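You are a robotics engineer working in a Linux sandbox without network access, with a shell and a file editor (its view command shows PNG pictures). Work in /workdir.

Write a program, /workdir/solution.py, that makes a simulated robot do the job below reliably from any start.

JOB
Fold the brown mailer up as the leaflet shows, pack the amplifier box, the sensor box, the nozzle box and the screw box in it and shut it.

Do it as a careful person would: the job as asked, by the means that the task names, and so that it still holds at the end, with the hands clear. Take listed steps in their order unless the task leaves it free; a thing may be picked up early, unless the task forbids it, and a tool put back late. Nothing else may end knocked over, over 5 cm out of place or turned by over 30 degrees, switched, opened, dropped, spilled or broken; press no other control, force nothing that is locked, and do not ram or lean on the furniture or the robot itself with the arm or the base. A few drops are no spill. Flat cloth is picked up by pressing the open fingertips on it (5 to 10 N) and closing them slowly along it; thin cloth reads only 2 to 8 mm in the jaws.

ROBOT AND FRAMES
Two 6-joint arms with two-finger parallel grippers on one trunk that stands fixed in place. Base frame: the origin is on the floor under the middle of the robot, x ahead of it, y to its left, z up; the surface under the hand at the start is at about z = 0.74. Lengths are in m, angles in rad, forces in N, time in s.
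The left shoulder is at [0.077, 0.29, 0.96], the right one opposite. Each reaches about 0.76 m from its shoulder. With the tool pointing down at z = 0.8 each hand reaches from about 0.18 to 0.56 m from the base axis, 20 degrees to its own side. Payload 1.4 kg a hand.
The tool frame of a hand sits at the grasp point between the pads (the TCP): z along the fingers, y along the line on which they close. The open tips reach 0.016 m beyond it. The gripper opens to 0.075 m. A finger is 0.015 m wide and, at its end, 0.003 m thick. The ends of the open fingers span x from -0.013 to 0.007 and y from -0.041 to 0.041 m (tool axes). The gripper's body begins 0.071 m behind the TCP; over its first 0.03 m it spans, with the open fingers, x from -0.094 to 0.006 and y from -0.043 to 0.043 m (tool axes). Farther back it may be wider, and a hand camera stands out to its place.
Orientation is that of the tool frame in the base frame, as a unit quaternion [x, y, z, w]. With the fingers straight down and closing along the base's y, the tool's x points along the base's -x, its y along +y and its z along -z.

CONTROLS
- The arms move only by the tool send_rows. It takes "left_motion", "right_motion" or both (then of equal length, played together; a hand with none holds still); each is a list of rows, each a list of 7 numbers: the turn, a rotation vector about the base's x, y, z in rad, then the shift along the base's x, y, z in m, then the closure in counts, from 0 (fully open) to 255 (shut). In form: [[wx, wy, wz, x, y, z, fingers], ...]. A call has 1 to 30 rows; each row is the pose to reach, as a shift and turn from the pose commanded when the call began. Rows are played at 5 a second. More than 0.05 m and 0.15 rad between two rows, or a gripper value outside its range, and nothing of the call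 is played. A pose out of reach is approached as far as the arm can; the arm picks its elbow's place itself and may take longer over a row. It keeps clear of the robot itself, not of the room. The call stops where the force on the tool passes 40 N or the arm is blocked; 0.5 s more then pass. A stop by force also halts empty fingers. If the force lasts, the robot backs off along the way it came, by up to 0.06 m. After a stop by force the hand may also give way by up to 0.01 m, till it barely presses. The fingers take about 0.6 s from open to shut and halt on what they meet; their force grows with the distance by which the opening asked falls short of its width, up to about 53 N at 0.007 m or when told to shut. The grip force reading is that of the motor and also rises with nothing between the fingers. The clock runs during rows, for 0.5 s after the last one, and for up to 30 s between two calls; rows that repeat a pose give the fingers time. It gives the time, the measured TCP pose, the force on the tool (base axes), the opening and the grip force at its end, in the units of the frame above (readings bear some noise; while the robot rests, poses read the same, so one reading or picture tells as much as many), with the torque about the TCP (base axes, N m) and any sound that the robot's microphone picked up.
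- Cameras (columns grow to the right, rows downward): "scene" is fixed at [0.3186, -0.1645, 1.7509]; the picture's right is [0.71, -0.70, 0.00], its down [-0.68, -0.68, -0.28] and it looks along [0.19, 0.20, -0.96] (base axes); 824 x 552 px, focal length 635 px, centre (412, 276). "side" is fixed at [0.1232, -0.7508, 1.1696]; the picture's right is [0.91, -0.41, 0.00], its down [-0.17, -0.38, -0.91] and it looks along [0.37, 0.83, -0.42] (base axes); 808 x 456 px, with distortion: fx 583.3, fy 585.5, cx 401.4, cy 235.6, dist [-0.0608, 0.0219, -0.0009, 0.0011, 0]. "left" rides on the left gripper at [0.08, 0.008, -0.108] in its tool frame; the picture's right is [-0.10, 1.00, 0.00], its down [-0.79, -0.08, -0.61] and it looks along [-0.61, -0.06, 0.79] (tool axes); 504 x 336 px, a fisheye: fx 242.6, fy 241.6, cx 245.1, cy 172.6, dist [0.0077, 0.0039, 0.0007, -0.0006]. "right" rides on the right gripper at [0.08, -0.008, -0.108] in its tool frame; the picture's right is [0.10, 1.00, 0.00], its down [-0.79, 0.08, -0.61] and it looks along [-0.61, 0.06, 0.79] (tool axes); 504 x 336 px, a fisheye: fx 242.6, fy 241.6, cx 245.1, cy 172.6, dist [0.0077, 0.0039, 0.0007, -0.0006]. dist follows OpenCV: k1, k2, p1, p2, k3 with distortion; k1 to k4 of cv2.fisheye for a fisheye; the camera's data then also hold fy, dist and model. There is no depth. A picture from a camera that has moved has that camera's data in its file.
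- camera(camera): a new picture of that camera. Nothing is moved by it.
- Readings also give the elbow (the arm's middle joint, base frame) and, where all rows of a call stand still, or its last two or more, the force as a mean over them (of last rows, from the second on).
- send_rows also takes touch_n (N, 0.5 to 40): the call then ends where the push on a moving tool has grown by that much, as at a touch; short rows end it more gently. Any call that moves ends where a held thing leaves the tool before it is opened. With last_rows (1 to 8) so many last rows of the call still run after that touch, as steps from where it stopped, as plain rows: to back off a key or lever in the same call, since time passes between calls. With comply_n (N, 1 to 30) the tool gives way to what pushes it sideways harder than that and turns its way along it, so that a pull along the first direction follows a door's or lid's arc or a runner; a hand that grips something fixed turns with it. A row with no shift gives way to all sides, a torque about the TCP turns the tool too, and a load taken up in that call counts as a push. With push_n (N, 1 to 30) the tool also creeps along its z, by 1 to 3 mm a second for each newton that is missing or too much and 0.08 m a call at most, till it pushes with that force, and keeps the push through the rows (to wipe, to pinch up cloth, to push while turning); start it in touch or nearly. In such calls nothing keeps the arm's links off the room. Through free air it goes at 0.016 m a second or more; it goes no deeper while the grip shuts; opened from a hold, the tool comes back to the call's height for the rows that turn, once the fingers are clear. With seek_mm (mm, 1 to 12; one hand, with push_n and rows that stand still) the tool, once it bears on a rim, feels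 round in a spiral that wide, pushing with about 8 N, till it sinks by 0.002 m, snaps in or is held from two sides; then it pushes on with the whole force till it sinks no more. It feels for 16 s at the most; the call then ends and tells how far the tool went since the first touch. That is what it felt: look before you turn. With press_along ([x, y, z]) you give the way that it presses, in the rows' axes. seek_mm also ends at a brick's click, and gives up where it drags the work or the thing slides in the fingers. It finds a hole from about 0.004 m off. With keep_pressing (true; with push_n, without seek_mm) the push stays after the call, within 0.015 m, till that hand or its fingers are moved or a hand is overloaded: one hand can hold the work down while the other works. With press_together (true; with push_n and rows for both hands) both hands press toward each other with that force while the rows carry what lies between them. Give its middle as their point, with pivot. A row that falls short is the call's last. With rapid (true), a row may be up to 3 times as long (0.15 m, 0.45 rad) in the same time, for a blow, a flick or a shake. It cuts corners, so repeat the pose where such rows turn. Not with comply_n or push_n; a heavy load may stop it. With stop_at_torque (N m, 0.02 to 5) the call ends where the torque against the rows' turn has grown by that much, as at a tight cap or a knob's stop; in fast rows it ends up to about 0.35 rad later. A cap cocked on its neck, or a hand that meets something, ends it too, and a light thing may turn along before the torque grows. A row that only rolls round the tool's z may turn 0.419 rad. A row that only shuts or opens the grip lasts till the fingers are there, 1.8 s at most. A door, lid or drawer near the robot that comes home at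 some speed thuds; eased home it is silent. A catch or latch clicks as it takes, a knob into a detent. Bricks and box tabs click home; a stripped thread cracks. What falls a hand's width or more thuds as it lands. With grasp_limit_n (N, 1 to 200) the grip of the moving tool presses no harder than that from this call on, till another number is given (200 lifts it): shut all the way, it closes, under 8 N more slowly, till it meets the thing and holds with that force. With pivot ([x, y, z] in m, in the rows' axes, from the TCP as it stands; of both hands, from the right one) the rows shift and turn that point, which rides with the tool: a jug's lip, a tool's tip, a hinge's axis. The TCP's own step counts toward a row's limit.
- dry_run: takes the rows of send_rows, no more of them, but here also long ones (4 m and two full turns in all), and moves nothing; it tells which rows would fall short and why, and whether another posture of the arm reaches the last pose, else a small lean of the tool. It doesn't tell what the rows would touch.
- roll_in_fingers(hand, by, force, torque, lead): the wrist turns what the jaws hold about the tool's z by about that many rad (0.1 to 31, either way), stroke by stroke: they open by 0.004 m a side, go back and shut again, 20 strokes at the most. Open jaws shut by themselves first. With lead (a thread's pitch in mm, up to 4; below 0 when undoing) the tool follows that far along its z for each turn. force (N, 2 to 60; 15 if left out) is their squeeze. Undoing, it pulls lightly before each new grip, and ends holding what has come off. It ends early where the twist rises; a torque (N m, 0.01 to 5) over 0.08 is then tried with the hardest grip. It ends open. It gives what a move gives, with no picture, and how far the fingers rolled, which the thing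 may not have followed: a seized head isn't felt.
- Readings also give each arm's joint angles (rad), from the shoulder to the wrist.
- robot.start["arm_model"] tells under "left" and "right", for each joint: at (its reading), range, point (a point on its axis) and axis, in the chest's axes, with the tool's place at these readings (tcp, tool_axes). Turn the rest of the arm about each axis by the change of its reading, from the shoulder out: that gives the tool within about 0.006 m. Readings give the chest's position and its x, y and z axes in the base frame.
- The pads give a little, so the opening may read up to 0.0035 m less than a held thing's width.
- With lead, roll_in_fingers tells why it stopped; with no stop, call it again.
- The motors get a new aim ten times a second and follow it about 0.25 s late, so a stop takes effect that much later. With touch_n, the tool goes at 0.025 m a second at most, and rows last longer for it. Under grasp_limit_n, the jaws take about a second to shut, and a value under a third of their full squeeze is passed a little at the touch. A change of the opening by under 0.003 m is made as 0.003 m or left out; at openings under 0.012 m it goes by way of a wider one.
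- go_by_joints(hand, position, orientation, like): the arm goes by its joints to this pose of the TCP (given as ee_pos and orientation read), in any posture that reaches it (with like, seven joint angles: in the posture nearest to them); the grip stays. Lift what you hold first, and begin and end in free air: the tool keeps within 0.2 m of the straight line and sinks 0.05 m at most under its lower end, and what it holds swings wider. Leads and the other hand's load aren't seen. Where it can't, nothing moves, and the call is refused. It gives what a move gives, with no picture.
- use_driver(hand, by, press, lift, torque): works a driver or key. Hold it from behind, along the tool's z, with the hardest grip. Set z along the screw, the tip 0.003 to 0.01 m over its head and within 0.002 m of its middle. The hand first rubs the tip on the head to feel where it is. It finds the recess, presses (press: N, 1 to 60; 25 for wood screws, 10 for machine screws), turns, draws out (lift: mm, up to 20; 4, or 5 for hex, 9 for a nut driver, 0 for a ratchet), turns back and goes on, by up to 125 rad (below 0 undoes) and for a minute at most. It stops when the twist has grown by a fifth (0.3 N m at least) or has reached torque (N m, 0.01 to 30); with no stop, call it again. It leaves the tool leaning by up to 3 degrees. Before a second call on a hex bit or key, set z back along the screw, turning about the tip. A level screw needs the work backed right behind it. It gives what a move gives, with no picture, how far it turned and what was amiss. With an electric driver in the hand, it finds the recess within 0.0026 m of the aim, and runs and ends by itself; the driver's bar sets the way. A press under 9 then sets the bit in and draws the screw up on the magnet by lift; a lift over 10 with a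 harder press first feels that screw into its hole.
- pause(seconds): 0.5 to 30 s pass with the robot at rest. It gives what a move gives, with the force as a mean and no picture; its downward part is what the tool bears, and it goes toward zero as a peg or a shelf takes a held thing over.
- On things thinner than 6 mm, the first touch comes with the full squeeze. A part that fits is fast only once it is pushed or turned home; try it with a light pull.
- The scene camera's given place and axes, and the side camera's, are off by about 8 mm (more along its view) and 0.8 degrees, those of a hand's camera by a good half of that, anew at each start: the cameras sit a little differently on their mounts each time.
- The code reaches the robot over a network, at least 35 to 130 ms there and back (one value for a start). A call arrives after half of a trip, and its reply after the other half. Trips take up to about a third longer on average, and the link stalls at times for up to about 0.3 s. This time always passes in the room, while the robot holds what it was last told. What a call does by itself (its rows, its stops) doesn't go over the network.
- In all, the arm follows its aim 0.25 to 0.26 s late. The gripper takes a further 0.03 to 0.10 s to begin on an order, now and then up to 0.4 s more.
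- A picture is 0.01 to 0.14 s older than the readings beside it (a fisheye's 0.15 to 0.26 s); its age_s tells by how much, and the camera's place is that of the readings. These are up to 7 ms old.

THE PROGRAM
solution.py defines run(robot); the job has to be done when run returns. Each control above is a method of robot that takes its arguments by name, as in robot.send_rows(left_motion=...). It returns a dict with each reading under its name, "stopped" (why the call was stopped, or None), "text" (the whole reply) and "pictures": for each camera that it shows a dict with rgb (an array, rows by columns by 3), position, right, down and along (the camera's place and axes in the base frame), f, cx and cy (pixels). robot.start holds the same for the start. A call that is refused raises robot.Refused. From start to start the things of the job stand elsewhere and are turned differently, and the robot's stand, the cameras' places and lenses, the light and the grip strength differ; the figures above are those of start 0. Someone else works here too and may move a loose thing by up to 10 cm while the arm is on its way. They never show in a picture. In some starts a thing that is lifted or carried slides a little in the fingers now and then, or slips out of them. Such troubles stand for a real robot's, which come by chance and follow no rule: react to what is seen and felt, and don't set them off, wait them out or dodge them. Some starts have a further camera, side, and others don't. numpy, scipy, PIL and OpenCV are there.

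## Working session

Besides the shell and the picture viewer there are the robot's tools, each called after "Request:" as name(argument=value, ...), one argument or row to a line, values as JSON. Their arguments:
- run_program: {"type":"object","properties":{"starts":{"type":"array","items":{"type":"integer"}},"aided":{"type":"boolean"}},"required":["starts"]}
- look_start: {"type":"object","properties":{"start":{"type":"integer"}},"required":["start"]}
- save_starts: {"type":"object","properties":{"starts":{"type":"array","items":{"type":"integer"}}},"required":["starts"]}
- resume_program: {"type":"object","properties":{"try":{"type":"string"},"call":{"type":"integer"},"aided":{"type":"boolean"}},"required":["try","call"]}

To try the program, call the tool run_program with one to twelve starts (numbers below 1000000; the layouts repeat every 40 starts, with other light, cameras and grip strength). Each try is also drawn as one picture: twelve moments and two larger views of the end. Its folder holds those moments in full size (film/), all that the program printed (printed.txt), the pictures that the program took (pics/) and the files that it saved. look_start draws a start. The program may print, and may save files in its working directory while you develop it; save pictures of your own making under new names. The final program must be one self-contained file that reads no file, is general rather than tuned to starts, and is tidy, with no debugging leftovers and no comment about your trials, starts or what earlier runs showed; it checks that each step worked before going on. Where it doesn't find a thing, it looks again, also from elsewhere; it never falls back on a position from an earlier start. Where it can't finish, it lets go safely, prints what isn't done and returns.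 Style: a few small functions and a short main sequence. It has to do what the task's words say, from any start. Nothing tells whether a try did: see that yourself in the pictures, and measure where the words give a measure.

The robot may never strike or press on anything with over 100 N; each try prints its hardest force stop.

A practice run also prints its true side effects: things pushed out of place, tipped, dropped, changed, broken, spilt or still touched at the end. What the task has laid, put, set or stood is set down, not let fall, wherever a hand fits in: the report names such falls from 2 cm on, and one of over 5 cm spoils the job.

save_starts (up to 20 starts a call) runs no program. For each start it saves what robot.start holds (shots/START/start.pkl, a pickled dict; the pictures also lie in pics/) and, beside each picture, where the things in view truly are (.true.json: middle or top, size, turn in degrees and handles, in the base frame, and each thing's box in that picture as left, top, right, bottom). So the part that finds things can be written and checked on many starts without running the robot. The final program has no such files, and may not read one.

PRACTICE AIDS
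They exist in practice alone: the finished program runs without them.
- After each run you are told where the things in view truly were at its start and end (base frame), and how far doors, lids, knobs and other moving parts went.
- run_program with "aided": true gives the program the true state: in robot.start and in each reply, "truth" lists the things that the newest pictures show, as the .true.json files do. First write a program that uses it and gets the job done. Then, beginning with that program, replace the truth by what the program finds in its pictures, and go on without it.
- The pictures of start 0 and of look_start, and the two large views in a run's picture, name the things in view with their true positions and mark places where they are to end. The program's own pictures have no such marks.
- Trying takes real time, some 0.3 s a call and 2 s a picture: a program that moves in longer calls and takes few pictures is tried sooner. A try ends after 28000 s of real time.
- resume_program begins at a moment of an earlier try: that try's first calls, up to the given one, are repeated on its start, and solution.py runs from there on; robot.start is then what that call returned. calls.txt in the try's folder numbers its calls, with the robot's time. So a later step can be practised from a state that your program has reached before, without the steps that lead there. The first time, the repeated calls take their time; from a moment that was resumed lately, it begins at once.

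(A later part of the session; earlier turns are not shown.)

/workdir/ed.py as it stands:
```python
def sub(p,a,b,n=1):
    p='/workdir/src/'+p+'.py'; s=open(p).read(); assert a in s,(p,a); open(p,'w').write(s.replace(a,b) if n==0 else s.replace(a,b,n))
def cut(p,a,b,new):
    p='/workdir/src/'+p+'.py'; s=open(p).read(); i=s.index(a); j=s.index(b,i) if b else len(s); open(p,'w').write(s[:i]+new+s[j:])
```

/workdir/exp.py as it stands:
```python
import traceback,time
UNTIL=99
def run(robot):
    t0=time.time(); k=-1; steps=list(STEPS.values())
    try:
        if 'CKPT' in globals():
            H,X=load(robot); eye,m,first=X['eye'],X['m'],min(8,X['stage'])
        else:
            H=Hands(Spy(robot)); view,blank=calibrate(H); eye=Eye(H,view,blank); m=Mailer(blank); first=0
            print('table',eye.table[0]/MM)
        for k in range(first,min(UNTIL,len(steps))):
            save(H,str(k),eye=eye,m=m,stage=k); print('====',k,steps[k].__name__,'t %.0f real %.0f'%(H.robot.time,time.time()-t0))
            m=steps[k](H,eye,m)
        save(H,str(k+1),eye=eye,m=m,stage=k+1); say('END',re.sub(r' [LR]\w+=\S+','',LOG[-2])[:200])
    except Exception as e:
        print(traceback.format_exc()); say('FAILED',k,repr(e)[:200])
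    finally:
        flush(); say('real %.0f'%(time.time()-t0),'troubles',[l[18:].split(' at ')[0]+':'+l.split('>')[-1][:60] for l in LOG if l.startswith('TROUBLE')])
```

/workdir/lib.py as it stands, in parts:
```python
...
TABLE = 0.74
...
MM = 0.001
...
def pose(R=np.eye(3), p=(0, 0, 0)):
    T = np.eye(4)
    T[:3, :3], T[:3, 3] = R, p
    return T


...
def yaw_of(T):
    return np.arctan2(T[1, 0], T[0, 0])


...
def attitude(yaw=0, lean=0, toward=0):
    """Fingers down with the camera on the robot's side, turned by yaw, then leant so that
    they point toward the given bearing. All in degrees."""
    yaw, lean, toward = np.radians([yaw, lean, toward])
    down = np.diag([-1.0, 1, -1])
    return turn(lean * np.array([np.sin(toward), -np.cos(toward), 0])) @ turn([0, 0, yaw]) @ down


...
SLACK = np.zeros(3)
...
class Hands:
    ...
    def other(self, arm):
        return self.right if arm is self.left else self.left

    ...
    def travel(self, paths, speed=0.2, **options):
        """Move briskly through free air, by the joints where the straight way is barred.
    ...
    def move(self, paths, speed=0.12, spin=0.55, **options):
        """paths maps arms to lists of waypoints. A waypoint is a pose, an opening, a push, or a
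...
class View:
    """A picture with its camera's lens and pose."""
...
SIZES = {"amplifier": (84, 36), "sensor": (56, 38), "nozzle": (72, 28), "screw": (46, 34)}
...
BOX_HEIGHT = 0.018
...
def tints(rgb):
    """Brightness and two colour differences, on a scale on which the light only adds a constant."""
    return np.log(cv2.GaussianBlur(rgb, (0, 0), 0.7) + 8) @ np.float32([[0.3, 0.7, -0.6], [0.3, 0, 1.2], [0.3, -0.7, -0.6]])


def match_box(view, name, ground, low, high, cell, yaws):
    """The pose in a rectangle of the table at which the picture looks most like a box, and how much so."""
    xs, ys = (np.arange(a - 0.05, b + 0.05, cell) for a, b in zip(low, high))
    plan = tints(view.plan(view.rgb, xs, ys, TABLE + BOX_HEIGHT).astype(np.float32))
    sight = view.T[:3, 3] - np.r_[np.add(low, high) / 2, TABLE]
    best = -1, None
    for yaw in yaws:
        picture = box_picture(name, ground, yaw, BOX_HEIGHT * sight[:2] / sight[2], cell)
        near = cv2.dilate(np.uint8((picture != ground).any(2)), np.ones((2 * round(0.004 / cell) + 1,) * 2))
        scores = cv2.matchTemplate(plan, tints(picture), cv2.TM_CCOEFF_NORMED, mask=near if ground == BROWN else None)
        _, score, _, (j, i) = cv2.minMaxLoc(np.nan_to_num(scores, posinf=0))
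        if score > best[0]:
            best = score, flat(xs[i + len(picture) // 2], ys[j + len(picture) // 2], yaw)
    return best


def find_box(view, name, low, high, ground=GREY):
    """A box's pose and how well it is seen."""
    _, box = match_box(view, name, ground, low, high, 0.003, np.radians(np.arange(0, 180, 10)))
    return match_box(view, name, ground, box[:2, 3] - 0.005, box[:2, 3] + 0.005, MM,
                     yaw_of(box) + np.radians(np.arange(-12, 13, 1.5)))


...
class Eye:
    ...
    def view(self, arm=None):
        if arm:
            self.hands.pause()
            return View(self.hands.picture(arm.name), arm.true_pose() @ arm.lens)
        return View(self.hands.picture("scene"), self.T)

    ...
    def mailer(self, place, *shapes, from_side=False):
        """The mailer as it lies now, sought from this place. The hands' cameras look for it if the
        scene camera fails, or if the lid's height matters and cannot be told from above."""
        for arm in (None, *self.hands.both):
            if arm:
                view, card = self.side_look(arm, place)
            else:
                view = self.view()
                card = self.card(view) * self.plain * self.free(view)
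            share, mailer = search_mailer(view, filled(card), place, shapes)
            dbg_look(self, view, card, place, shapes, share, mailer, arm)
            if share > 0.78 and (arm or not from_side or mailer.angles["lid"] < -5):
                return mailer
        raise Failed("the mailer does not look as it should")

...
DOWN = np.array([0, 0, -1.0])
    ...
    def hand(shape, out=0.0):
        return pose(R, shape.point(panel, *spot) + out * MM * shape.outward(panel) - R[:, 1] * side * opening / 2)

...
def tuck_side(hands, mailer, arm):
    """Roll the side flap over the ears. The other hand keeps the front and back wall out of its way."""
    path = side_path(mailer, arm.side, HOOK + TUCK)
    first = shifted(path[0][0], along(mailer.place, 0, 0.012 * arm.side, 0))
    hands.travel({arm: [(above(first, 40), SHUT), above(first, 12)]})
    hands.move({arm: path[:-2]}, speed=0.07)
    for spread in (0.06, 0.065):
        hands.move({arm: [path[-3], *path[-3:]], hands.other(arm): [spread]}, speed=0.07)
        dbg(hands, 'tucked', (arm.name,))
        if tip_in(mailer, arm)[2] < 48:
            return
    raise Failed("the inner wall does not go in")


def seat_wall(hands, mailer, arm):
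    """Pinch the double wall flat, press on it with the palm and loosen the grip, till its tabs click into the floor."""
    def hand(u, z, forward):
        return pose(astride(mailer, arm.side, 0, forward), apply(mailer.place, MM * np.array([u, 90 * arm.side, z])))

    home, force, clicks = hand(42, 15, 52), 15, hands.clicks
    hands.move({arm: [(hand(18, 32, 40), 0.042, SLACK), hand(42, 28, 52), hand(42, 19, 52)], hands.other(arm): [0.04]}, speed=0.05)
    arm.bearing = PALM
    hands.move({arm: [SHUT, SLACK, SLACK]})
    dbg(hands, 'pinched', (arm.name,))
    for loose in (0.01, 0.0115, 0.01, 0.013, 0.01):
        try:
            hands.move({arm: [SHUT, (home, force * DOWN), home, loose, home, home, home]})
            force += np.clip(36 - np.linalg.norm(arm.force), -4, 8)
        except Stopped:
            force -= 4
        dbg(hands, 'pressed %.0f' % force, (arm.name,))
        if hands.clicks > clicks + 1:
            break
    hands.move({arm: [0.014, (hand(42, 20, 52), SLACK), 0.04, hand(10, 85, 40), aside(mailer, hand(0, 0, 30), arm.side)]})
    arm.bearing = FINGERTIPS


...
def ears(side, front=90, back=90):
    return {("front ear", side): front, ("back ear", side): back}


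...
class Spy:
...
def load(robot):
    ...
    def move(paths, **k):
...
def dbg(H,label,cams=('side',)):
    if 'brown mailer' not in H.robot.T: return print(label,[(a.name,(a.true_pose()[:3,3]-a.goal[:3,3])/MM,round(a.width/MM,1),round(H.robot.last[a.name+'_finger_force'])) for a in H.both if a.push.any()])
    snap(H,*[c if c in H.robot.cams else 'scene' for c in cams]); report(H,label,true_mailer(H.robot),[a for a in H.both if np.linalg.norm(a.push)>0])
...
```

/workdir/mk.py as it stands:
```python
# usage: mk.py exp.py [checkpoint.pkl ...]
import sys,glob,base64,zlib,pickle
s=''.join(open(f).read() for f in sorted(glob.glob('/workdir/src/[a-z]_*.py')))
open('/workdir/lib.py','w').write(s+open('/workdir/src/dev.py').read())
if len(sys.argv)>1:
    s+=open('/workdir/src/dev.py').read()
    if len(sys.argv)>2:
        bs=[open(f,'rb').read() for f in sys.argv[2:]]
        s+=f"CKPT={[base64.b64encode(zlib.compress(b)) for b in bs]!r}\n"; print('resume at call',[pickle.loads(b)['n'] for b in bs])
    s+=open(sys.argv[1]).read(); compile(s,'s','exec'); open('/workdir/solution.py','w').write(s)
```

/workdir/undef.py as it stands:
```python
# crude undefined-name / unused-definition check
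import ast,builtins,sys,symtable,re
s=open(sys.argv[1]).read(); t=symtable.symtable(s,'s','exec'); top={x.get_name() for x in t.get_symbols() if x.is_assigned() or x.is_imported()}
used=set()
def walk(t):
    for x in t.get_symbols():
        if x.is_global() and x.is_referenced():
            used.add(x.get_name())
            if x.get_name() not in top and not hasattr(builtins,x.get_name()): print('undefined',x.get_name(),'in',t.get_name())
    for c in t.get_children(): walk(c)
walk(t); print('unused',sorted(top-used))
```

```bash
cd /workdir && python3 - <<'E'
from ed import *
sub('f_look','''    plan = tints(view.plan(view.rgb, xs, ys, TABLE + BOX_HEIGHT).astype(np.float32))
''','''    plan, shown = (view.plan(image, xs, ys, TABLE + BOX_HEIGHT) for image in (view.rgb, np.ones_like(view.grey)))
    plan = tints(np.float32(np.where(shown[..., None] > 0.99, plan, np.median(plan[shown >= shown.max()], 0))))
''')
sub('f_look','''        for arm in (None, *self.hands.both):
            if arm:
                self.hands.travel({arm: [pose(attitude(0, 5, 0), [0.42, 0.25 * arm.side, 1.0])]})
''','''        for x, arm in [(None, None), *product((0.29, 0.45), self.hands.both)]:
            if arm:
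                self.hands.travel({arm: [pose(attitude(0, 5, 0), [x, 0.25 * arm.side, 1.0])]})
''')
sub('h_sides','''    for spread in (0.06, 0.065):
        hands.move({arm: [path[-3], *path[-3:]], hands.other(arm): [spread]}, speed=0.07)''','''    for spread in (0.04, 0.054, 0.064):
        hands.move({arm: [path[-3], *path[-3:]], hands.other(arm): [spread]}, speed=0.07)''')
sub('h_sides','''"""Roll the side flap over the ears. The other hand keeps the front and back wall out of its way."""''','''"""Roll the side flap over the ears. If the front or back wall is in its way, the other hand spreads them."""''')
sub('h_sides','''    hands.move({arm: [0.014, (hand(42, 20, 52), SLACK),''','''    hands.move({arm: [0.013, 22 * DOWN, home, home]})
    dbg(hands, 'seated', (arm.name,))
    hands.move({arm: [0.014, (hand(42, 20, 52), SLACK),''')
E
python3 mk.py exp.py
cat > t30.py <<'E'
from lib import *
import json,pickle
def pic(f):
    d=json.load(open(f+'.json')); d['rgb']=cv2.imread(f+'.png')[...,::-1].copy(); return d
d=pickle.load(open('runs/101_start15/ck_0.pkl','rb')); e=d['extra']['eye']
v=View(pic('runs/101_start15/pics/102_scene'),e['T']); low,high=e['table']
say(e['table'])
for n in SIZES:
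    s,b=find_box(v,n,low,high+[.1,0]); say(n,round(s,2),b[:2,3]/MM,np.degrees(yaw_of(b)),d['T'][n+' box']['centre'],d['T'][n+' box']['yaw'])
E
python3 t30.py
```

```text
(array([ 0.2, -0.4]), array([0.6, 0.4]))
amplifier 0.88 [393.4 352.5] 48.49999999999999 [0.389, 0.35, 0.749] -131.0
sensor 0.84 [477.4 256.5] 114.5 [0.473, 0.254, 0.749] -64.0
nozzle 0.8 [ 292.4 -277.5] 78.5 [0.29, -0.28, 0.749] 79.0
screw 0.83 [ 479.4 -280.5] 56.99999999999999 [0.477, -0.282, 0.749] 57.0
```

```bash
cd /workdir && sed -n 1,279p src/g_fold.py; python3 undef.py solution.py
```

```text
# ---------------------------------------------------------------- folding

DOWN = np.array([0, 0, -1.0])


def at(frame, x, y, z, yaw=0, lean=0, toward=0, pad=0.0):
    """A hand's pose in a frame, in mm and degrees. With pad, the place is that of the point so
    far along the closing line, as a rule one fingertip."""
    return frame @ pose(attitude(yaw, lean, toward), MM * np.array([x, y, z])) @ pose(p=[0, -pad * MM, 0])


def along(frame, *force):
    return frame[:3, :3] @ np.array(force, float)


def turned(frame, degrees):
    return frame @ pose(turn([0, 0, np.radians(degrees)]))


def above(T, height):
    return shifted(T, [0, 0, height * MM])


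def at_least(T, height):
    """A pose, raised if it is less than this high over the table."""
    return shifted(T, [0, 0, max(0.0, TABLE + height - T[2, 3])])


def landing(T):
    """The last centimetre of a way down, in steps short enough for a soft touch."""
    return [above(T, height) for height in (14, 11, 8, 5, 2.5, 0)]


def edge_lift(R, side, shapes, panel, spot, hinge, squeeze, opening=OPEN):
    """The path on which an open hand's outer pad bears on a flat panel's edge and carries it up.
    shapes are the mailers that it passes through."""
    def hand(shape, out=0.0):
        return pose(R, shape.point(panel, *spot) + out * MM * shape.outward(panel) - R[:, 1] * side * opening / 2)

    first, inward = shapes[0], -shapes[0].outward(panel)
    path = [(above(hand(first, 7), 50), opening), *landing(hand(first, 7)), 3 * DOWN,
            (hand(first), 0.6 * squeeze * inward + 3 * DOWN), (hand(first, -2), squeeze * inward + 2 * DOWN)]
    path += [(hand(shape, -2), squeeze * unit((hinge - shape.point(panel, *spot)) * [1, 1, 0.6]))
             for shape in shapes[1:]]
    return path + [SLACK, hand(shapes[3], 25)]


def follow(hands, paths, speed=0.07):
    """Go to the paths' beginnings briskly and follow them with care."""
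    hands.travel({arm: path[:1] for arm, path in paths.items()})
    hands.move({arm: path[1:] for arm, path in paths.items()}, speed=speed)


def keep_up(hands, arm, steps, push, least, most):
    """Take the fingers through steps against a crease, each a pose, an opening and the pushed panel's frame.
    The joints are soft, so the push, counted in that frame, is adjusted till the fingers keep up."""
    for T, opening, frame in steps:
        for _ in range(4):
            hands.move({arm: [(T, opening, along(frame, *push))]}, speed=0.07)
            lag = (T - arm.true_pose())[:3, 3] @ frame[:3, :3]
            print('   keep', np.array(push), lag / MM)
            push, before = np.clip(push + 180 * lag, least, most), push
            if np.linalg.norm(push - before) < 1:
                break
        check(lag[2] < 0.015, "the card does not give way")


def tip_in(mailer, arm):
    """Where the fingertips are in the mailer's frame, in mm."""
    return apply(inverse(mailer.place), arm.true_pose()[:3, 3]) / MM


def check_pinch(arm):
    check(0.001 < arm.width < 0.006, "the card is not between the fingers")


def press_path(T, push):
    return [(above(T, 70), SHUT), *landing(T), push]


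def drag(hands, points, places, force=7):
    """Press each hand's shut fingers on a point of the mailer and take it through these places."""
    paths = {}
    for arm, point in points.items():
        R = attitude(-90 * arm.side, 20, -90 * arm.side)
        track = [pose(R, apply(place, np.r_[point, CARD + MM])) for place in places]
        down = np.array([0, 0, -force])
        paths[arm] = press_path(track[0], down)
        paths[arm] += [(B, down + 0.55 * force * unit(B[:3, 3] - A[:3, 3])) for A, B in zip(track, track[1:])]
        paths[arm] += [track[-1], down, SLACK, above(track[-1], 70)]
    follow(hands, paths, 0.08)


SPOTS = MM * np.array([(u, side * v) for u, v in ((-83, 115), (83, 115), (0, 135), (0, 180), (175, 105), (240, 50))
                       for side in (1, -1)])


def stroke(hands, start, goal, near):
    """Drag the flat blank from one place toward another. The fingers hold best on small panels
    far from the middle."""
    places = [between(start, goal, t) for t in np.linspace(0, 1, 7)]
    tracks = np.array([apply(place, np.c_[SPOTS, np.zeros(len(SPOTS))]) for place in places])
    beyond = np.maximum(0, near - tracks[..., 0].min(0)) + np.maximum(0, tracks[..., 0].max(0) - 0.56)
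    drag(hands, {arm: SPOTS[np.argmax((arm.side * tracks[..., 1]).min(0) - 10 * beyond)] for arm in hands.both}, places)


def touch(shape, panel, spot, R, force=0, drag=0):
    """A waypoint on which shut fingers push a panel on, sliding toward its crease if there is drag."""
    return pose(R, shape.point(panel, *spot)), force * (shape.normal(panel) - drag * shape.outward(panel))


def back_off(T, by):
    return T @ pose(p=[0, 0, -by * MM])


# ---------------------------------------------------------------- back and front wall, lid to one side

# The wall's angle, the hand's lean, its push and the share of that which goes into friction.
FLATTEN = [(140, 27, 13, 0.45), (147, 22, 22, 0.45)]
EASE = [(138, 27, 6, 0.45), (125, 35, 2, 0.45), (105, 45, 0, 0), (80, 55, 0, 0), (55, 58, 0, 0)]


def lid_and_front_hand(hands, mailer):
    return (hands.left, hands.right) if mailer.place[1, 0] > 0 else (hands.right, hands.left)


def facing(mailer, yaw, lean, toward):
    """A hand's attitude, counted from the mailer's axis that points away from the robot."""
    return turned(mailer.place, -90 * np.sign(mailer.place[1, 0]))[:3, :3] @ attitude(yaw, lean, toward)


def inward(mailer, arm, lean):
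    return facing(mailer, 0, lean, -90 * arm.side)


def wall_arc(mailer, arm, wall, spot, rows):
    return [touch(mailer.bent({wall: angle}), wall, spot, inward(mailer, arm, lean), force, drag)
            for angle, lean, force, drag in rows]


def push_round(hands, mailer, arm, wall, spot, angles):
    """Push a wall round its crease."""
    shapes = {angle: mailer.bent({wall: angle}) for angle in angles}
    steps = [(pose(inward(mailer, arm, np.interp(angle, [85, 135], [60, 45])), shape.point(wall, *spot)), SHUT, shape.frame(wall))
             for angle, shape in shapes.items()]
    keep_up(hands, arm, steps, (0, 0, 2), (-5, 0, 0), (5, 0, 15))


def flatten_wall(hands, mailer, arm, wall, spot):
    """Press a wall down and keep it there till its crease has set."""
    hands.move({arm: wall_arc(mailer, arm, wall, spot, FLATTEN)}, speed=0.04)
    hands.pause(20)
    dbg(hands, 'flat')
    hands.move({arm: wall_arc(mailer, arm, wall, spot, EASE)}, speed=0.07)
    hands.move({arm: [back_off(arm.goal, 60), shifted(back_off(arm.goal, 60), [0, 0.12 * arm.side, 0])]}, speed=0.15)


def swing_lid(hands, mailer, arm):
    """Raise the tuck flap's edge off the table, take the flap and swing the lid and back wall up by it."""
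    shapes = [mailer.bent({"back": min(0.3 * a, 5), "lid": a - min(0.3 * a, 5), "flap": min(0.3 * a, 7)})
              for a in (0, 3, 7, 12, 18, 24, 30, 36, 40)]
    path = edge_lift(inward(mailer, arm, 7), arm.side, shapes, "flap", (270, 0), mailer.point("back", 54, 0, 1.5), 10.5)
    follow(hands, {arm: path[:10]})
    hands.move({arm: path[10:]}, speed=0.1)
    dbg(hands, 'lifted')
    R = inward(mailer, arm, 60)
    ready, under = (pose(R, mailer.point("floor", u, 0, 6) - arm.side * R[:, 1] * 0.0275) for u in (290, 242))
    hands.move({arm: [(above(ready, 45), 0.055), above(ready, 15)]})
    hands.move({arm: [ready, under]}, speed=0.04)

    def swung(back, lid, force=1):
        shape = mailer.bent({"back": back, "lid": lid})
        return (pose(inward(mailer, arm, max(18, 90 - back - lid)), shape.point("flap", 237, 0, 1.5)),
                force * (3 * shape.normal("flap") + 2 * shape.outward("flap")))

    hands.move({arm: [(swung(8, 12)[0], 0.015), SHUT, swung(10, 14, 0), swung(25, 15), swung(45, 15), swung(75, 12)]}, speed=0.1)
    dbg(hands, 'swung')
    check_pinch(arm)
    hands.move({arm: [swung(45, 12, 0), 0.05, back_off(swung(45, 12)[0], 70)]})


def bend_lid_back(hands, mailer, arm):
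    """While the back wall is held down, push the lid up and back, so that it will stand clear of the opening."""
    R = inward(mailer, arm, 58)
    path = [touch(mailer.bent({"back": 138, "lid": angle}), "lid", (207, 0), R, force)
            for angle, force in ((10, 0), (-15, 0), (-40, -2.5))]
    hands.move({arm: [SLACK, back_off(arm.goal, 90), *path]})
    hands.pause(10)
    dbg(hands, 'lid back')
    hands.move({arm: [(back_off(arm.goal, 170), SLACK)]})


def fold_back(hands, mailer):
    arm, holder = lid_and_front_hand(hands, mailer)
    lying, mailer = mailer.angles["back"] < 18, Mailer(mailer.place)
    hold = pose(inward(mailer, holder, 58), mailer.point("floor", -10, 0, 4))
    follow(hands, {holder: press_path(hold, along(mailer.place, 5, 0, -15))})
    if lying:
        swing_lid(hands, mailer, arm)
    way_under = [wall_arc(mailer, arm, "back", (u, 0), [(angle, lean, 0, 0)])[0][0]
                 for u, angle, lean in ((304, 25, 50), (224, 10, 60), (109, 28, 60))]
    follow(hands, {arm: [(way_under[0], SHUT), *way_under[1:]]}, 0.15)
    push_round(hands, mailer, arm, "back", (104, 0), range(40, 131, 15))
    hands.move({arm: wall_arc(mailer, arm, "back", (104, 0), [(138, 30, 15, 0.45)])})
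    dbg(hands, '138')
    bend_lid_back(hands, mailer, holder)
    flatten_wall(hands, mailer, arm, "back", (104, 0))


def under_front(mailer, arm, *places):
    """The way of a finger through these distances from the front wall's crease and angles over the table."""
    return [wall_arc(mailer, arm, "front", (-54 - radius, 30 * arm.side), [(angle, 60, 0, 0)])[0] for radius, angle in places]


def prop_front(hands, mailer, lifter, arm):
    """Lift the mailer by its tuck flap and lower it with its front wall on a finger."""
    slope = 90 - mailer.angles["back"] - mailer.angles["lid"]
    grip = pose(turn(mailer.place[:3, 1] * np.radians(slope)) @ facing(mailer, 0, 10, 0), mailer.point("flap", 240, 0, 1.5))
    down = shifted(grip, along(mailer.place, -0.018, 0, 0.004))
    hands.travel({lifter: [(above(back_off(grip, 50), 20), OPEN)], arm: [(*under_front(mailer, arm, (110, 25))[0], SHUT)]})
    hands.move({lifter: [grip, SHUT, grip]})
    check_pinch(lifter)
    try:
        hands.move({lifter: [above(grip, 25), above(down, 80)]})
        dbg(hands, 'lifted')
        hands.move({arm: under_front(mailer, arm, (85, 7), (32, 16))}, speed=0.06)
    finally:
        hands.move({lifter: [down, 0.03, OPEN, back_off(down, 60)]})
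    dbg(hands, 'propped')


def hold_inside(hands, mailer, arm, u):
    """Press on the floor, from above the lid."""
    T, middle = (pose(facing(mailer, 0, 34, 0), mailer.point("floor", at_u, 10 * arm.side, 4)) for at_u in (u, 0))
    hands.travel({arm: [(above(middle, 230), SHUT), above(middle, 90), above(T, 34)]})
    hands.move({arm: [above(T, 28), above(T, 23), above(T, 18), *landing(T), 17 * DOWN]}, speed=0.07)
    dbg(hands, 'held')


def start_front(hands, mailer):
    """Bend the front wall so far that it stays half up. This needs the floor held close to it."""
    holder, arm = lid_and_front_hand(hands, mailer)
    prop_front(hands, Mailer(mailer.place, {name: mailer.angles[name] for name in ("back", "lid")}), holder, arm)
    mailer = Mailer(shifted(mailer.place, along(mailer.place, 0.006, 0, 0)))
    hold_inside(hands, mailer, holder, -20)
    push_round(hands, mailer, arm, "front", (-97, 30 * arm.side), range(20, 81, 15))
    dbg(hands, 'half')
    hands.move({arm: under_front(mailer, arm, (46, 50), (46, 22), (110, 22))})
    hands.move({holder: [SLACK, above(holder.goal, 230)]})


def fold_front(hands, mailer):
    holder, arm = lid_and_front_hand(hands, mailer)
    mailer, spot = Mailer(mailer.place), (-100, 30 * arm.side)
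    hold_inside(hands, mailer, holder, 9)
    follow(hands, {arm: [(*under_front(mailer, arm, (110, 22))[0], SHUT), *under_front(mailer, arm, (85, 12), (46, 15))]})
    push_round(hands, mailer, arm, "front", spot, range(40, 131, 15))
    hands.move({arm: wall_arc(mailer, arm, "front", spot, [(139, 44, 13, 0.45)])}, speed=0.07)
    dbg(hands, '139')
    check(tip_in(mailer, arm)[2] > 10, "the finger has slid down the front wall")
    hands.move({holder: [SLACK, above(holder.goal, 230)]})
    flatten_wall(hands, mailer, arm, "front", (-105, 30 * arm.side))


def carry(hands, mailer, place, arm):
    """Lift the mailer by its tuck flap and set it down at this place."""
    def grip(share):
        shape = Mailer(between(mailer.place, place, share), mailer.angles)
        return shape.frame("flap") @ pose(turn([0, np.radians(87), 0]) @ attitude(-90 * arm.side, 67, -90 * arm.side),
                                          MM * np.array([243, 40 * arm.side, 1.5]))

    hands.travel({arm: [(above(back_off(grip(0), 30), 50), OPEN)]})
    hands.move({arm: [grip(0), SHUT, grip(0)]})
    check_pinch(arm)
    try:
        hands.move({arm: [above(grip(share), 55) for share in (0, 0.33, 0.66, 1)]}, carrying=True)
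    finally:
        down = shifted(arm.goal, [0, 0, grip(1)[2, 3] + 0.003 - arm.goal[2, 3]])
        hands.move({arm: [down, 0.03, OPEN, above(back_off(down, 60), 40)]})
undefined CKPT in load
unused ['res', 'run', 'trace', 'truth', 'untrace']
```

Request:
run_program(
  starts=[10,11,13,15,16,2,3,17,18,19,20,21],
  aided=true,
)

```text
start 10: the program ran to its end; ended at 1272 s after 496 calls; force stops 5, the hardest at 42 N; side effects: none; picture: runs/102_start10/film.png
truly, at the start (base frame, m): brown mailer middle [0.361, -0.035, 0.741], turned -114.0 degrees; amplifier box middle [0.331, 0.206, 0.749], turned -61.0 degrees; brown mailer inside top [0.365, -0.037, 0.743], turned -114.0 degrees; sensor box middle [0.438, 0.25, 0.749], turned 129.0 degrees; nozzle box middle [0.336, -0.388, 0.749], turned 138.0 degrees; screw box middle [0.666, -0.314, 0.749], turned -19.0 degrees; brown mailer left front ear middle [0.333, 0.102, 0.741], turned to -0.0 degrees (shut 90.0, open 0.0); brown mailer front wall middle [0.286, -0.001, 0.741], turned to 0.0 degrees (shut 90.0, open 0.0); brown mailer left outer wall middle [0.411, 0.076, 0.741], turned to -0.0 degrees (shut 90.0, open 0.0); brown mailer left wall top middle [0.425, 0.106, 0.741], turned to 0.0 degrees (shut 90.0, open 0.0); brown mailer left inner wall middle [0.438, 0.135, 0.741], turned to 0.0 degrees (shut 90.0, open 0.0); brown mailer right inner wall middle [0.285, -0.205, 0.741], turned to 0.0 degrees (shut 90.0, open 0.0); brown mailer right back ear middle [0.389, -0.172, 0.741], turned to 0.0 degrees (shut 90.0, open 0.0); brown mailer right wall top middle [0.298, -0.176, 0.741], turned to 0.0 degrees (shut 90.0, open 0.0); brown mailer left back ear middle [0.482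, 0.035, 0.741], turned to 0.0 degrees (shut 90.0, open 0.0); brown mailer right outer wall middle [0.311, -0.147, 0.741], turned to -0.0 degrees (shut 90.0, open 0.0)
truly, at the end (base frame, m): spare lead coupler middle [0.238, 0.798, 0.807], turned 0.0 degrees; spare lead plug middle [0.013, 0.798, 0.816], turned 0.0 degrees; blue t-shirt middle [0.478, -0.652, 0.73], its own corners (two of the hem, then the upper outer ends) [[0.555, -0.468, 0.722], [0.627, -0.543, 0.722], [0.454, -0.652, 0.733], [0.508, -0.668, 0.729]], the middle of its top edge [0.684, -0.765, 0.732], 29% lying open
truly, parts that move: brown mailer left front ear turns from 90 (shut) to 0 (open) degrees: -0 at the start, -77.3 to 156.1 on the way, 89.5 at the end; brown mailer front wall turns from 90 (shut) to 0 (open) degrees: 0 at the start, -0.1 to 162.3 on the way, 89.3 at the end; brown mailer left outer wall turns from 90 (shut) to 0 (open) degrees: -0 at the start, -0 to 89.9 on the way, 89.5 at the end; brown mailer left wall top turns from 90 (shut) to 0 (open) degrees: 0 at the start, 0 to 98 on the way, 92.7 at the end; brown mailer left inner wall turns from 90 (shut) to 0 (open) degrees: 0 at the start, -0.1 to 106.5 on the way, 86.6 at the end; brown mailer right inner wall turns from 90 (shut) to 0 (open) degrees: 0 at the start, 0 to 111.3 on the way, 90.6 at the end; brown mailer right back ear turns from 90 (shut) to 0 (open) degrees: 0 at the start, -78.8 to 147 on the way, 89.5 at the end; brown mailer right wall top turns from 90 (shut) to 0 (open) degrees: 0 at the start, 0 to 92.7 on the way, 88.5 at the end
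END [496] SEE-left q0.99 [390.4   3.5] -0.3 err [ 1.4 -0.5] -0.3 F=90/89 B=92/91 lid=90/91 flap=90/89 amp(3,56,12,0,t0) sen(29,1,12,86,t0) noz(8,-53,12,0,t0) scr(-18,-4,12,89,t0)
real 2549 troubles ["stroke: Stopped('stopped in row 22 (left hand): the force on the to", "stroke: Stopped('stopped in row 21 (left hand): the force on the to", "move_box: Failed('the box has been moved')"]

start 11: the program ran to its end; ended at 1482 s after 594 calls; force stops 1, the hardest at 40 N; side effects: none; picture: runs/102_start11/film.png
truly, at the start (base frame, m): brown mailer middle [0.445, -0.083, 0.741], turned -81.0 degrees; amplifier box middle [0.566, 0.187, 0.749], turned -25.0 degrees; brown mailer inside top [0.449, -0.083, 0.743], turned -81.0 degrees; sensor box middle [0.358, 0.18, 0.749], turned 18.0 degrees; nozzle box middle [0.602, -0.252, 0.749], turned -125.0 degrees; screw box middle [0.509, -0.401, 0.749], turned -96.0 degrees; brown mailer right front ear middle [0.383, -0.209, 0.741], turned to -0.0 degrees (shut 90.0, open 0.0); brown mailer left front ear middle [0.346, 0.015, 0.741], turned to -0.0 degrees (shut 90.0, open 0.0); brown mailer left inner wall middle [0.414, 0.101, 0.741], turned to 0.0 degrees (shut 90.0, open 0.0); brown mailer left wall top middle [0.419, 0.069, 0.741], turned to 0.0 degrees (shut 90.0, open 0.0); brown mailer left outer wall middle [0.425, 0.037, 0.741], turned to -0.0 degrees (shut 90.0, open 0.0); brown mailer front wall middle [0.363, -0.097, 0.741], turned to 0.0 degrees (shut 90.0, open 0.0); brown mailer right outer wall middle [0.465, -0.204, 0.741], turned to -0.0 degrees (shut 90.0, open 0.0); brown mailer right wall top middle [0.47, -0.236, 0.741], turned to 0.0 degrees (shut 90.0, open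 0.0); brown mailer right inner wall middle [0.476, -0.267, 0.741], turned to 0.0 degrees (shut 90.0, open 0.0); brown mailer left back ear middle [0.507, 0.042, 0.741], turned to 0.0 degrees (shut 90.0, open 0.0)
truly, at the end (base frame, m): brown mailer middle [0.38, 0.048, 0.741], turned -81.0 degrees; amplifier box middle [0.381, 0.1, 0.752], turned 4.0 degrees; sensor box middle [0.414, 0.047, 0.752], turned 99.0 degrees; screw box middle [0.37, 0.037, 0.752], turned -80.0 degrees; spare lead plug middle [0.063, 0.698, 0.816], turned 0.0 degrees; spare lead plug middle [0.103, 0.716, 0.816], turned 0.0 degrees; spare lead coupler middle [0.288, 0.698, 0.807], turned 0.0 degrees; brown mailer left wall top middle [0.367, 0.138, 0.799], turned to 90.9 degrees (shut 90.0, open 0.0); brown mailer left lid wing middle [0.365, 0.129, 0.813], turned to 89.7 degrees (shut 90.0, open 0.0)
truly, parts that move: brown mailer right front ear turns from 90 (shut) to 0 (open) degrees: -0 at the start, -76.1 to 151.4 on the way, 89.5 at the end; brown mailer left front ear turns from 90 (shut) to 0 (open) degrees: -0 at the start, -76.1 to 156.8 on the way, 89.5 at the end; brown mailer left inner wall turns from 90 (shut) to 0 (open) degrees: 0 at the start, 0 to 108.7 on the way, 88.4 at the end; brown mailer left wall top turns from 90 (shut) to 0 (open) degrees: 0 at the start, 0 to 97.9 on the way, 90.9 at the end; brown mailer left outer wall turns from 90 (shut) to 0 (open) degrees: -0 at the start, -0 to 90.4 on the way, 89.5 at the end; brown mailer front wall turns from 90 (shut) to 0 (open) degrees: 0 at the start, 0 to 162 on the way, 89.6 at the end; brown mailer right outer wall turns from 90 (shut) to 0 (open) degrees: -0 at the start, -0 to 90.5 on the way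, 89.5 at the end; brown mailer right wall top turns from 90 (shut) to 0 (open) degrees: 0 at the start, 0 to 98.2 on the way, 89.8 at the end
FAILED 8 Failed('it does not stay folded')
real 2912 troubles ["stroke: Stopped('stopped in row 24 (left hand): the force on the to", "move_box: Stopped('stopped in row 4 (left hand): the held thing left ", "shut_lid: Failed('the card does not give way')", "shut_lid: Failed('lid and flap are not between the fingers')", "shut_lid: Failed('lid and flap are not between the fingers')", "shut_lid: Failed('lid and flap are not between the fingers')"]

start 13: the program ran to its end; ended at 1567 s after 603 calls; force stops 1, the hardest at 40 N; side effects: none; picture: runs/102_start13/film.png
truly, at the start (base frame, m): brown mailer middle [0.453, -0.054, 0.741], turned -83.0 degrees; amplifier box middle [0.538, 0.188, 0.749], turned 83.0 degrees; brown mailer inside top [0.457, -0.053, 0.743], turned -83.0 degrees; sensor box middle [0.455, 0.23, 0.749], turned 162.0 degrees; nozzle box middle [0.435, -0.347, 0.749], turned 56.0 degrees; screw box middle [0.725, -0.354, 0.749], turned -34.0 degrees; brown mailer right front ear middle [0.386, -0.176, 0.741], turned to -0.0 degrees (shut 90.0, open 0.0); brown mailer left front ear middle [0.359, 0.05, 0.741], turned to -0.0 degrees (shut 90.0, open 0.0); brown mailer right outer wall middle [0.468, -0.175, 0.741], turned to -0.0 degrees (shut 90.0, open 0.0); brown mailer right wall top middle [0.472, -0.208, 0.741], turned to 0.0 degrees (shut 90.0, open 0.0); brown mailer right inner wall middle [0.475, -0.239, 0.741], turned to 0.0 degrees (shut 90.0, open 0.0); brown mailer front wall middle [0.371, -0.063, 0.741], turned to 0.0 degrees (shut 90.0, open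 0.0); brown mailer left outer wall middle [0.439, 0.068, 0.741], turned to -0.0 degrees (shut 90.0, open 0.0); brown mailer left wall top middle [0.435, 0.1, 0.741], turned to 0.0 degrees (shut 90.0, open 0.0); brown mailer left inner wall middle [0.431, 0.132, 0.741], turned to 0.0 degrees (shut 90.0, open 0.0); brown mailer right back ear middle [0.548, -0.157, 0.741], turned to 0.0 degrees (shut 90.0, open 0.0)
truly, at the end (base frame, m): brown mailer middle [0.428, 0.002, 0.741], turned -85.0 degrees; amplifier box middle [0.428, 0.059, 0.752], turned 2.0 degrees; brown mailer inside top [0.432, 0.002, 0.743], turned -85.0 degrees; sensor box middle [0.458, 0.008, 0.752], turned -91.0 degrees; nozzle box middle [0.439, -0.051, 0.752], turned 8.0 degrees; screw box middle [0.41, -0.003, 0.752], turned 94.0 degrees; spare lead coupler middle [0.278, 0.766, 0.807], turned 0.0 degrees; spare lead coupler middle [0.338, 0.748, 0.807], turned 0.0 degrees
truly, parts that move: brown mailer right front ear turns from 90 (shut) to 0 (open) degrees: -0 at the start, -77.6 to 156 on the way, 89.5 at the end; brown mailer left front ear turns from 90 (shut) to 0 (open) degrees: -0 at the start, -77.6 to 155.6 on the way, 89.5 at the end; brown mailer right outer wall turns from 90 (shut) to 0 (open) degrees: -0 at the start, -0 to 90.5 on the way, 89.5 at the end; brown mailer right wall top turns from 90 (shut) to 0 (open) degrees: 0 at the start, 0 to 97.3 on the way, 89.3 at the end; brown mailer right inner wall turns from 90 (shut) to 0 (open) degrees: 0 at the start, 0 to 110.5 on the way, 90 at the end; brown mailer front wall turns from 90 (shut) to 0 (open) degrees: 0 at the start, 0 to 162.4 on the way, 90.2 at the end; brown mailer left outer wall turns from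 90 (shut) to 0 (open) degrees: -0 at the start, -0.3 to 90.4 on the way, 89.5 at the end; brown mailer left wall top turns from 90 (shut) to 0 (open) degrees: 0 at the start, 0 to 97.8 on the way, 90.6 at the end
FAILED 8 Failed('it does not stay folded')
real 2969 troubles ["move_box: Stopped('stopped in row 4 (left hand): the held thing left ", "roll_side: Stopped('stopped in row 6 (right hand): the force on the to", "shut_lid: Failed('lid and flap are not between the fingers')", "shut_lid: Failed('the card is not between the fingers')", "shut_lid: Failed('the card does not give way')"]

start 15: the program ran to its end; ended at 1006 s after 384 calls; force stops 1, the hardest at 40 N; side effects: none; picture: runs/102_start15/film.png
truly, at the start (base frame, m): brown mailer middle [0.362, 0.051, 0.741], turned -84.0 degrees; amplifier box middle [0.389, 0.35, 0.749], turned -131.0 degrees; brown mailer inside top [0.366, 0.052, 0.743], turned -84.0 degrees; sensor box middle [0.473, 0.254, 0.749], turned -64.0 degrees; nozzle box middle [0.29, -0.28, 0.749], turned 79.0 degrees; screw box middle [0.477, -0.282, 0.749], turned 57.0 degrees; brown mailer left outer wall middle [0.349, 0.173, 0.741], turned to -0.0 degrees (shut 90.0, open 0.0); brown mailer left wall top middle [0.345, 0.205, 0.741], turned to 0.0 degrees (shut 90.0, open 0.0); brown mailer right front ear middle [0.294, -0.071, 0.741], turned to -0.0 degrees (shut 90.0, open 0.0); brown mailer left inner wall middle [0.342, 0.237, 0.741], turned to 0.0 degrees (shut 90.0, open 0.0); brown mailer right wall top middle [0.379, -0.103, 0.741], turned to 0.0 degrees (shut 90.0, open 0.0); brown mailer left back ear middle [0.431, 0.173, 0.741], turned to 0.0 degrees (shut 90.0, open 0.0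); brown mailer left front ear middle [0.269, 0.155, 0.741], turned to -0.0 degrees (shut 90.0, open 0.0); brown mailer right inner wall middle [0.383, -0.134, 0.741], turned to 0.0 degrees (shut 90.0, open 0.0); brown mailer right outer wall middle [0.376, -0.071, 0.741], turned to -0.0 degrees (shut 90.0, open 0.0); brown mailer back wall middle [0.445, 0.06, 0.741], turned to -0.0 degrees (shut 90.0, open 0.0)
truly, at the end (base frame, m): brown mailer middle [0.439, -0.198, 0.741], turned -69.0 degrees; amplifier box middle [0.519, 0.364, 0.749], turned 180.0 degrees; brown mailer inside top [0.443, -0.197, 0.743], turned -69.0 degrees; sensor box middle [0.576, 0.265, 0.749], turned -90.0 degrees; nozzle box middle [0.316, -0.371, 0.749], turned 40.0 degrees; screw box middle [0.418, -0.37, 0.749], turned 90.0 degrees; spare lead coupler middle [0.188, 0.798, 0.807], turned 0.0 degrees; spare lead coupler middle [0.128, 0.816, 0.807], turned 0.0 degrees; blue t-shirt middle [0.428, -0.652, 0.73], its own corners (two of the hem, then the upper outer ends) [[0.505, -0.468, 0.722], [0.577, -0.543, 0.722], [0.404, -0.652, 0.733], [0.458, -0.668, 0.729]], the middle of its top edge [0.634, -0.765, 0.732], 29% lying open; brown mailer right front ear middle [0.441, -0.294, 0.77], turned to 89.4 degrees (shut 90.0, open 0.0); brown mailer front wall middle [0.388, -0.218, 0.77], turned to 87.8 degrees (shut 90.0, open 0.0); brown mailer right wall top middle [0.471, -0.283, 0.8], turned to 89.0 degrees (shut 90.0, open 0.0); brown mailer right outer wall middle [0.472, -0.286, 0.771], turned to 89.5 degrees (shut 90.0, open 0.0); brown mailer right inner wall middle [0.47, -0.279, 0.771], turned to 90.3 degrees (shut 90.0, open 0.0)
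truly, parts that move: brown mailer left outer wall turns from 90 (shut) to 0 (open) degrees: -0 at the start, -0 to 90.4 on the way, 50.8 at the end; brown mailer left wall top turns from 90 (shut) to 0 (open) degrees: 0 at the start, 0 to 98.6 on the way, 56.4 at the end; brown mailer right front ear turns from 90 (shut) to 0 (open) degrees: -0 at the start, -78 to 155.6 on the way, 89.4 at the end; brown mailer left inner wall turns from 90 (shut) to 0 (open) degrees: 0 at the start, 0 to 62.3 on the way, 31.5 at the end; brown mailer right wall top turns from 90 (shut) to 0 (open) degrees: 0 at the start, -0.1 to 91.3 on the way, 89 at the end; brown mailer left back ear turns from 90 (shut) to 0 (open) degrees: 0 at the start, -78.8 to 145.6 on the way, 88 at the end; brown mailer left front ear turns from 90 (shut) to 0 (open) degrees: -0 at the start, -78 to 154.8 on the way, 86 at the end; brown mailer right inner wall turns from 90 (shut) to 0 (open) degrees: 0 at the start, 0 to 111.5 on the way, 90.3 at the end
FAILED 5 Failed('it does not stay folded')
real 2183 troubles ["move_box: Failed('the box has been moved')", "roll_side: Stopped('stopped in row 7 (right hand): the force on the to", "roll_side: Failed('the inner wall does not go in')", "roll_side: Failed('the inner wall does not go in')", "roll_side: Failed('the inner wall does not go in')"]

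start 16: the program ran to its end; ended at 1049 s after 388 calls; force stops 2, the hardest at 40 N; side effects: none; picture: runs/102_start16/film.png
truly, at the start (base frame, m): brown mailer middle [0.358, -0.025, 0.741], turned -108.0 degrees; amplifier box middle [0.331, 0.231, 0.749], turned 2.0 degrees; brown mailer inside top [0.361, -0.027, 0.743], turned -108.0 degrees; sensor box middle [0.474, 0.241, 0.749], turned 159.0 degrees; nozzle box middle [0.435, -0.295, 0.749], turned -19.0 degrees; screw box middle [0.554, -0.277, 0.749], turned -141.0 degrees; brown mailer left front ear middle [0.315, 0.108, 0.741], turned to -0.0 degrees (shut 90.0, open 0.0); brown mailer left outer wall middle [0.395, 0.091, 0.741], turned to -0.0 degrees (shut 90.0, open 0.0); brown mailer left wall top middle [0.405, 0.122, 0.741], turned to 0.0 degrees (shut 90.0, open 0.0); brown mailer left inner wall middle [0.415, 0.152, 0.741], turned to 0.0 degrees (shut 90.0, open 0.0); brown mailer front wall middle [0.279, 0.0, 0.741], turned to 0.0 degrees (shut 90.0, open 0.0); brown mailer left back ear middle [0.47, 0.058, 0.741], turned to 0.0 degrees (shut 90.0, open 0.0); brown mailer back wall middle [0.437, -0.051, 0.741], turned to -0.0 degrees (shut 90.0, open 0.0); brown mailer right front ear middle [0.245, -0.108, 0.741], turned to -0.0 degrees (shut 90.0, open 0.0); brown mailer left lid wing middle [0.546, 0.022, 0.741], turned to 0.0 degrees (shut 90.0, open 0.0); brown mailer right outer wall middle [0.32, -0.142, 0.741], turned to -0.0 degrees (shut 90.0, open 0.0)
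truly, at the end (base frame, m): brown mailer middle [0.407, 0.002, 0.741], turned -96.0 degrees; amplifier box middle [0.499, 0.393, 0.749], turned -1.0 degrees; brown mailer inside top [0.411, 0.002, 0.743], turned -96.0 degrees; sensor box middle [0.594, 0.245, 0.749], turned 89.0 degrees; nozzle box middle [0.5, -0.37, 0.749], turned 0.0 degrees; screw box middle [0.554, -0.277, 0.749], turned -141.0 degrees; blue t-shirt middle [0.428, -0.652, 0.73], its own corners (two of the hem, then the upper outer ends) [[0.505, -0.468, 0.722], [0.577, -0.543, 0.722], [0.404, -0.652, 0.733], [0.458, -0.668, 0.729]], the middle of its top edge [0.634, -0.765, 0.732], 29% lying open
truly, parts that move: brown mailer left front ear turns from 90 (shut) to 0 (open) degrees: -0 at the start, -75.1 to 151.9 on the way, 89.5 at the end; brown mailer left outer wall turns from 90 (shut) to 0 (open) degrees: -0 at the start, -0 to 90.4 on the way, 89.5 at the end; brown mailer left wall top turns from 90 (shut) to 0 (open) degrees: 0 at the start, -0.2 to 97.8 on the way, 84.7 at the end; brown mailer left inner wall turns from 90 (shut) to 0 (open) degrees: 0 at the start, 0 to 117.7 on the way, 94.6 at the end; brown mailer front wall turns from 90 (shut) to 0 (open) degrees: 0 at the start, 0 to 161.7 on the way, 89.4 at the end; brown mailer left back ear turns from 90 (shut) to 0 (open) degrees: 0 at the start, -76.9 to 122.1 on the way, 89.8 at the end; brown mailer back wall turns from 90 (shut) to 0 (open) degrees: -0 at the start, -0 to 161.9 on the way, 90.2 at the end; brown mailer right front ear turns from 90 (shut) to 0 (open) degrees: -0 at the start, -75.1 to 150.8 on the way, 89.5 at the end
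FAILED 6 Failed('the amplifier box was not found')
real 2272 troubles ["roll_side: Failed('the tabs have not clicked in')", "move_box: Failed('the box has been moved')"]

start 2: the program ran to its end; ended at 968 s after 403 calls; force stops 4, the hardest at 46 N; side effects: none; picture: runs/102_start2/film.png
truly, at the start (base frame, m): brown mailer middle [0.478, -0.105, 0.741], turned -112.0 degrees; amplifier box middle [0.376, 0.179, 0.749], turned -30.0 degrees; brown mailer inside top [0.482, -0.106, 0.743], turned -112.0 degrees; sensor box middle [0.502, 0.184, 0.749], turned -179.0 degrees; nozzle box middle [0.515, -0.444, 0.749], turned 46.0 degrees; screw box middle [0.642, -0.398, 0.749], turned -166.0 degrees; brown mailer right inner wall middle [0.407, -0.277, 0.741], turned to 0.0 degrees (shut 90.0, open 0.0); brown mailer right front ear middle [0.36, -0.179, 0.741], turned to -0.0 degrees (shut 90.0, open 0.0); brown mailer right wall top middle [0.419, -0.248, 0.741], turned to 0.0 degrees (shut 90.0, open 0.0); brown mailer left front ear middle [0.446, 0.031, 0.741], turned to -0.0 degrees (shut 90.0, open 0.0); brown mailer right outer wall middle [0.432, -0.218, 0.741], turned to -0.0 degrees (shut 90.0, open 0.0); brown mailer front wall middle [0.402, -0.073, 0.741], turned to 0.0 degrees (shut 90.0, open 0.0); brown mailer right back ear middle [0.51, -0.241, 0.741], turned to 0.0 degrees (shut 90.0, open 0.0); brown mailer left outer wall middle [0.525, 0.008, 0.741], turned to -0.0 degrees (shut 90.0, open 0.0); brown mailer left wall top middle [0.538, 0.038, 0.741], turned to 0.0 degrees (shut 90.0, open 0.0); brown mailer left inner wall middle [0.55, 0.068, 0.741], turned to 0.0 degrees (shut 90.0, open 0.0)
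truly, at the end (base frame, m): brown mailer middle [0.425, -0.011, 0.741], turned -88.0 degrees; amplifier box middle [0.635, 0.262, 0.749], turned -1.0 degrees; brown mailer inside top [0.429, -0.011, 0.743], turned -88.0 degrees; sensor box middle [0.634, 0.185, 0.749], turned -90.0 degrees; nozzle box middle [0.515, -0.444, 0.749], turned 46.0 degrees; screw box middle [0.591, -0.372, 0.749], turned -142.0 degrees; spare lead coupler middle [0.288, 0.698, 0.807], turned 0.0 degrees
truly, parts that move: brown mailer right inner wall turns from 90 (shut) to 0 (open) degrees: 0 at the start, 0 to 122 on the way, 69.9 at the end; brown mailer right front ear turns from 90 (shut) to 0 (open) degrees: -0 at the start, -78.4 to 150.1 on the way, 89.2 at the end; brown mailer right wall top turns from 90 (shut) to 0 (open) degrees: 0 at the start, 0 to 96.6 on the way, 32.8 at the end; brown mailer left front ear turns from 90 (shut) to 0 (open) degrees: -0 at the start, -78.4 to 153.9 on the way, 91.5 at the end; brown mailer right outer wall turns from 90 (shut) to 0 (open) degrees: -0 at the start, -0 to 90.5 on the way, 51.8 at the end; brown mailer front wall turns from 90 (shut) to 0 (open) degrees: 0 at the start, -0.1 to 162.7 on the way, 90.5 at the end; brown mailer right back ear turns from 90 (shut) to 0 (open) degrees: 0 at the start, -78.7 to 145.1 on the way, 87.3 at the end; brown mailer left outer wall turns from 90 (shut) to 0 (open) degrees: -0 at the start, -0 to 0.6 on the way, 0.1 at the end
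FAILED 5 Failed('it does not stay folded')
real 1971 troubles ["roll_side: Failed('the tabs have not clicked in')", "roll_side: Failed('the tabs have not clicked in')", "roll_side: Failed('the tabs have not clicked in')", "roll_side: Failed('the tabs have not clicked in')"]

start 3: the program ran to its end; ended at 1416 s after 564 calls; force stops 4, the hardest at 41 N; side effects: none; picture: runs/102_start3/film.png
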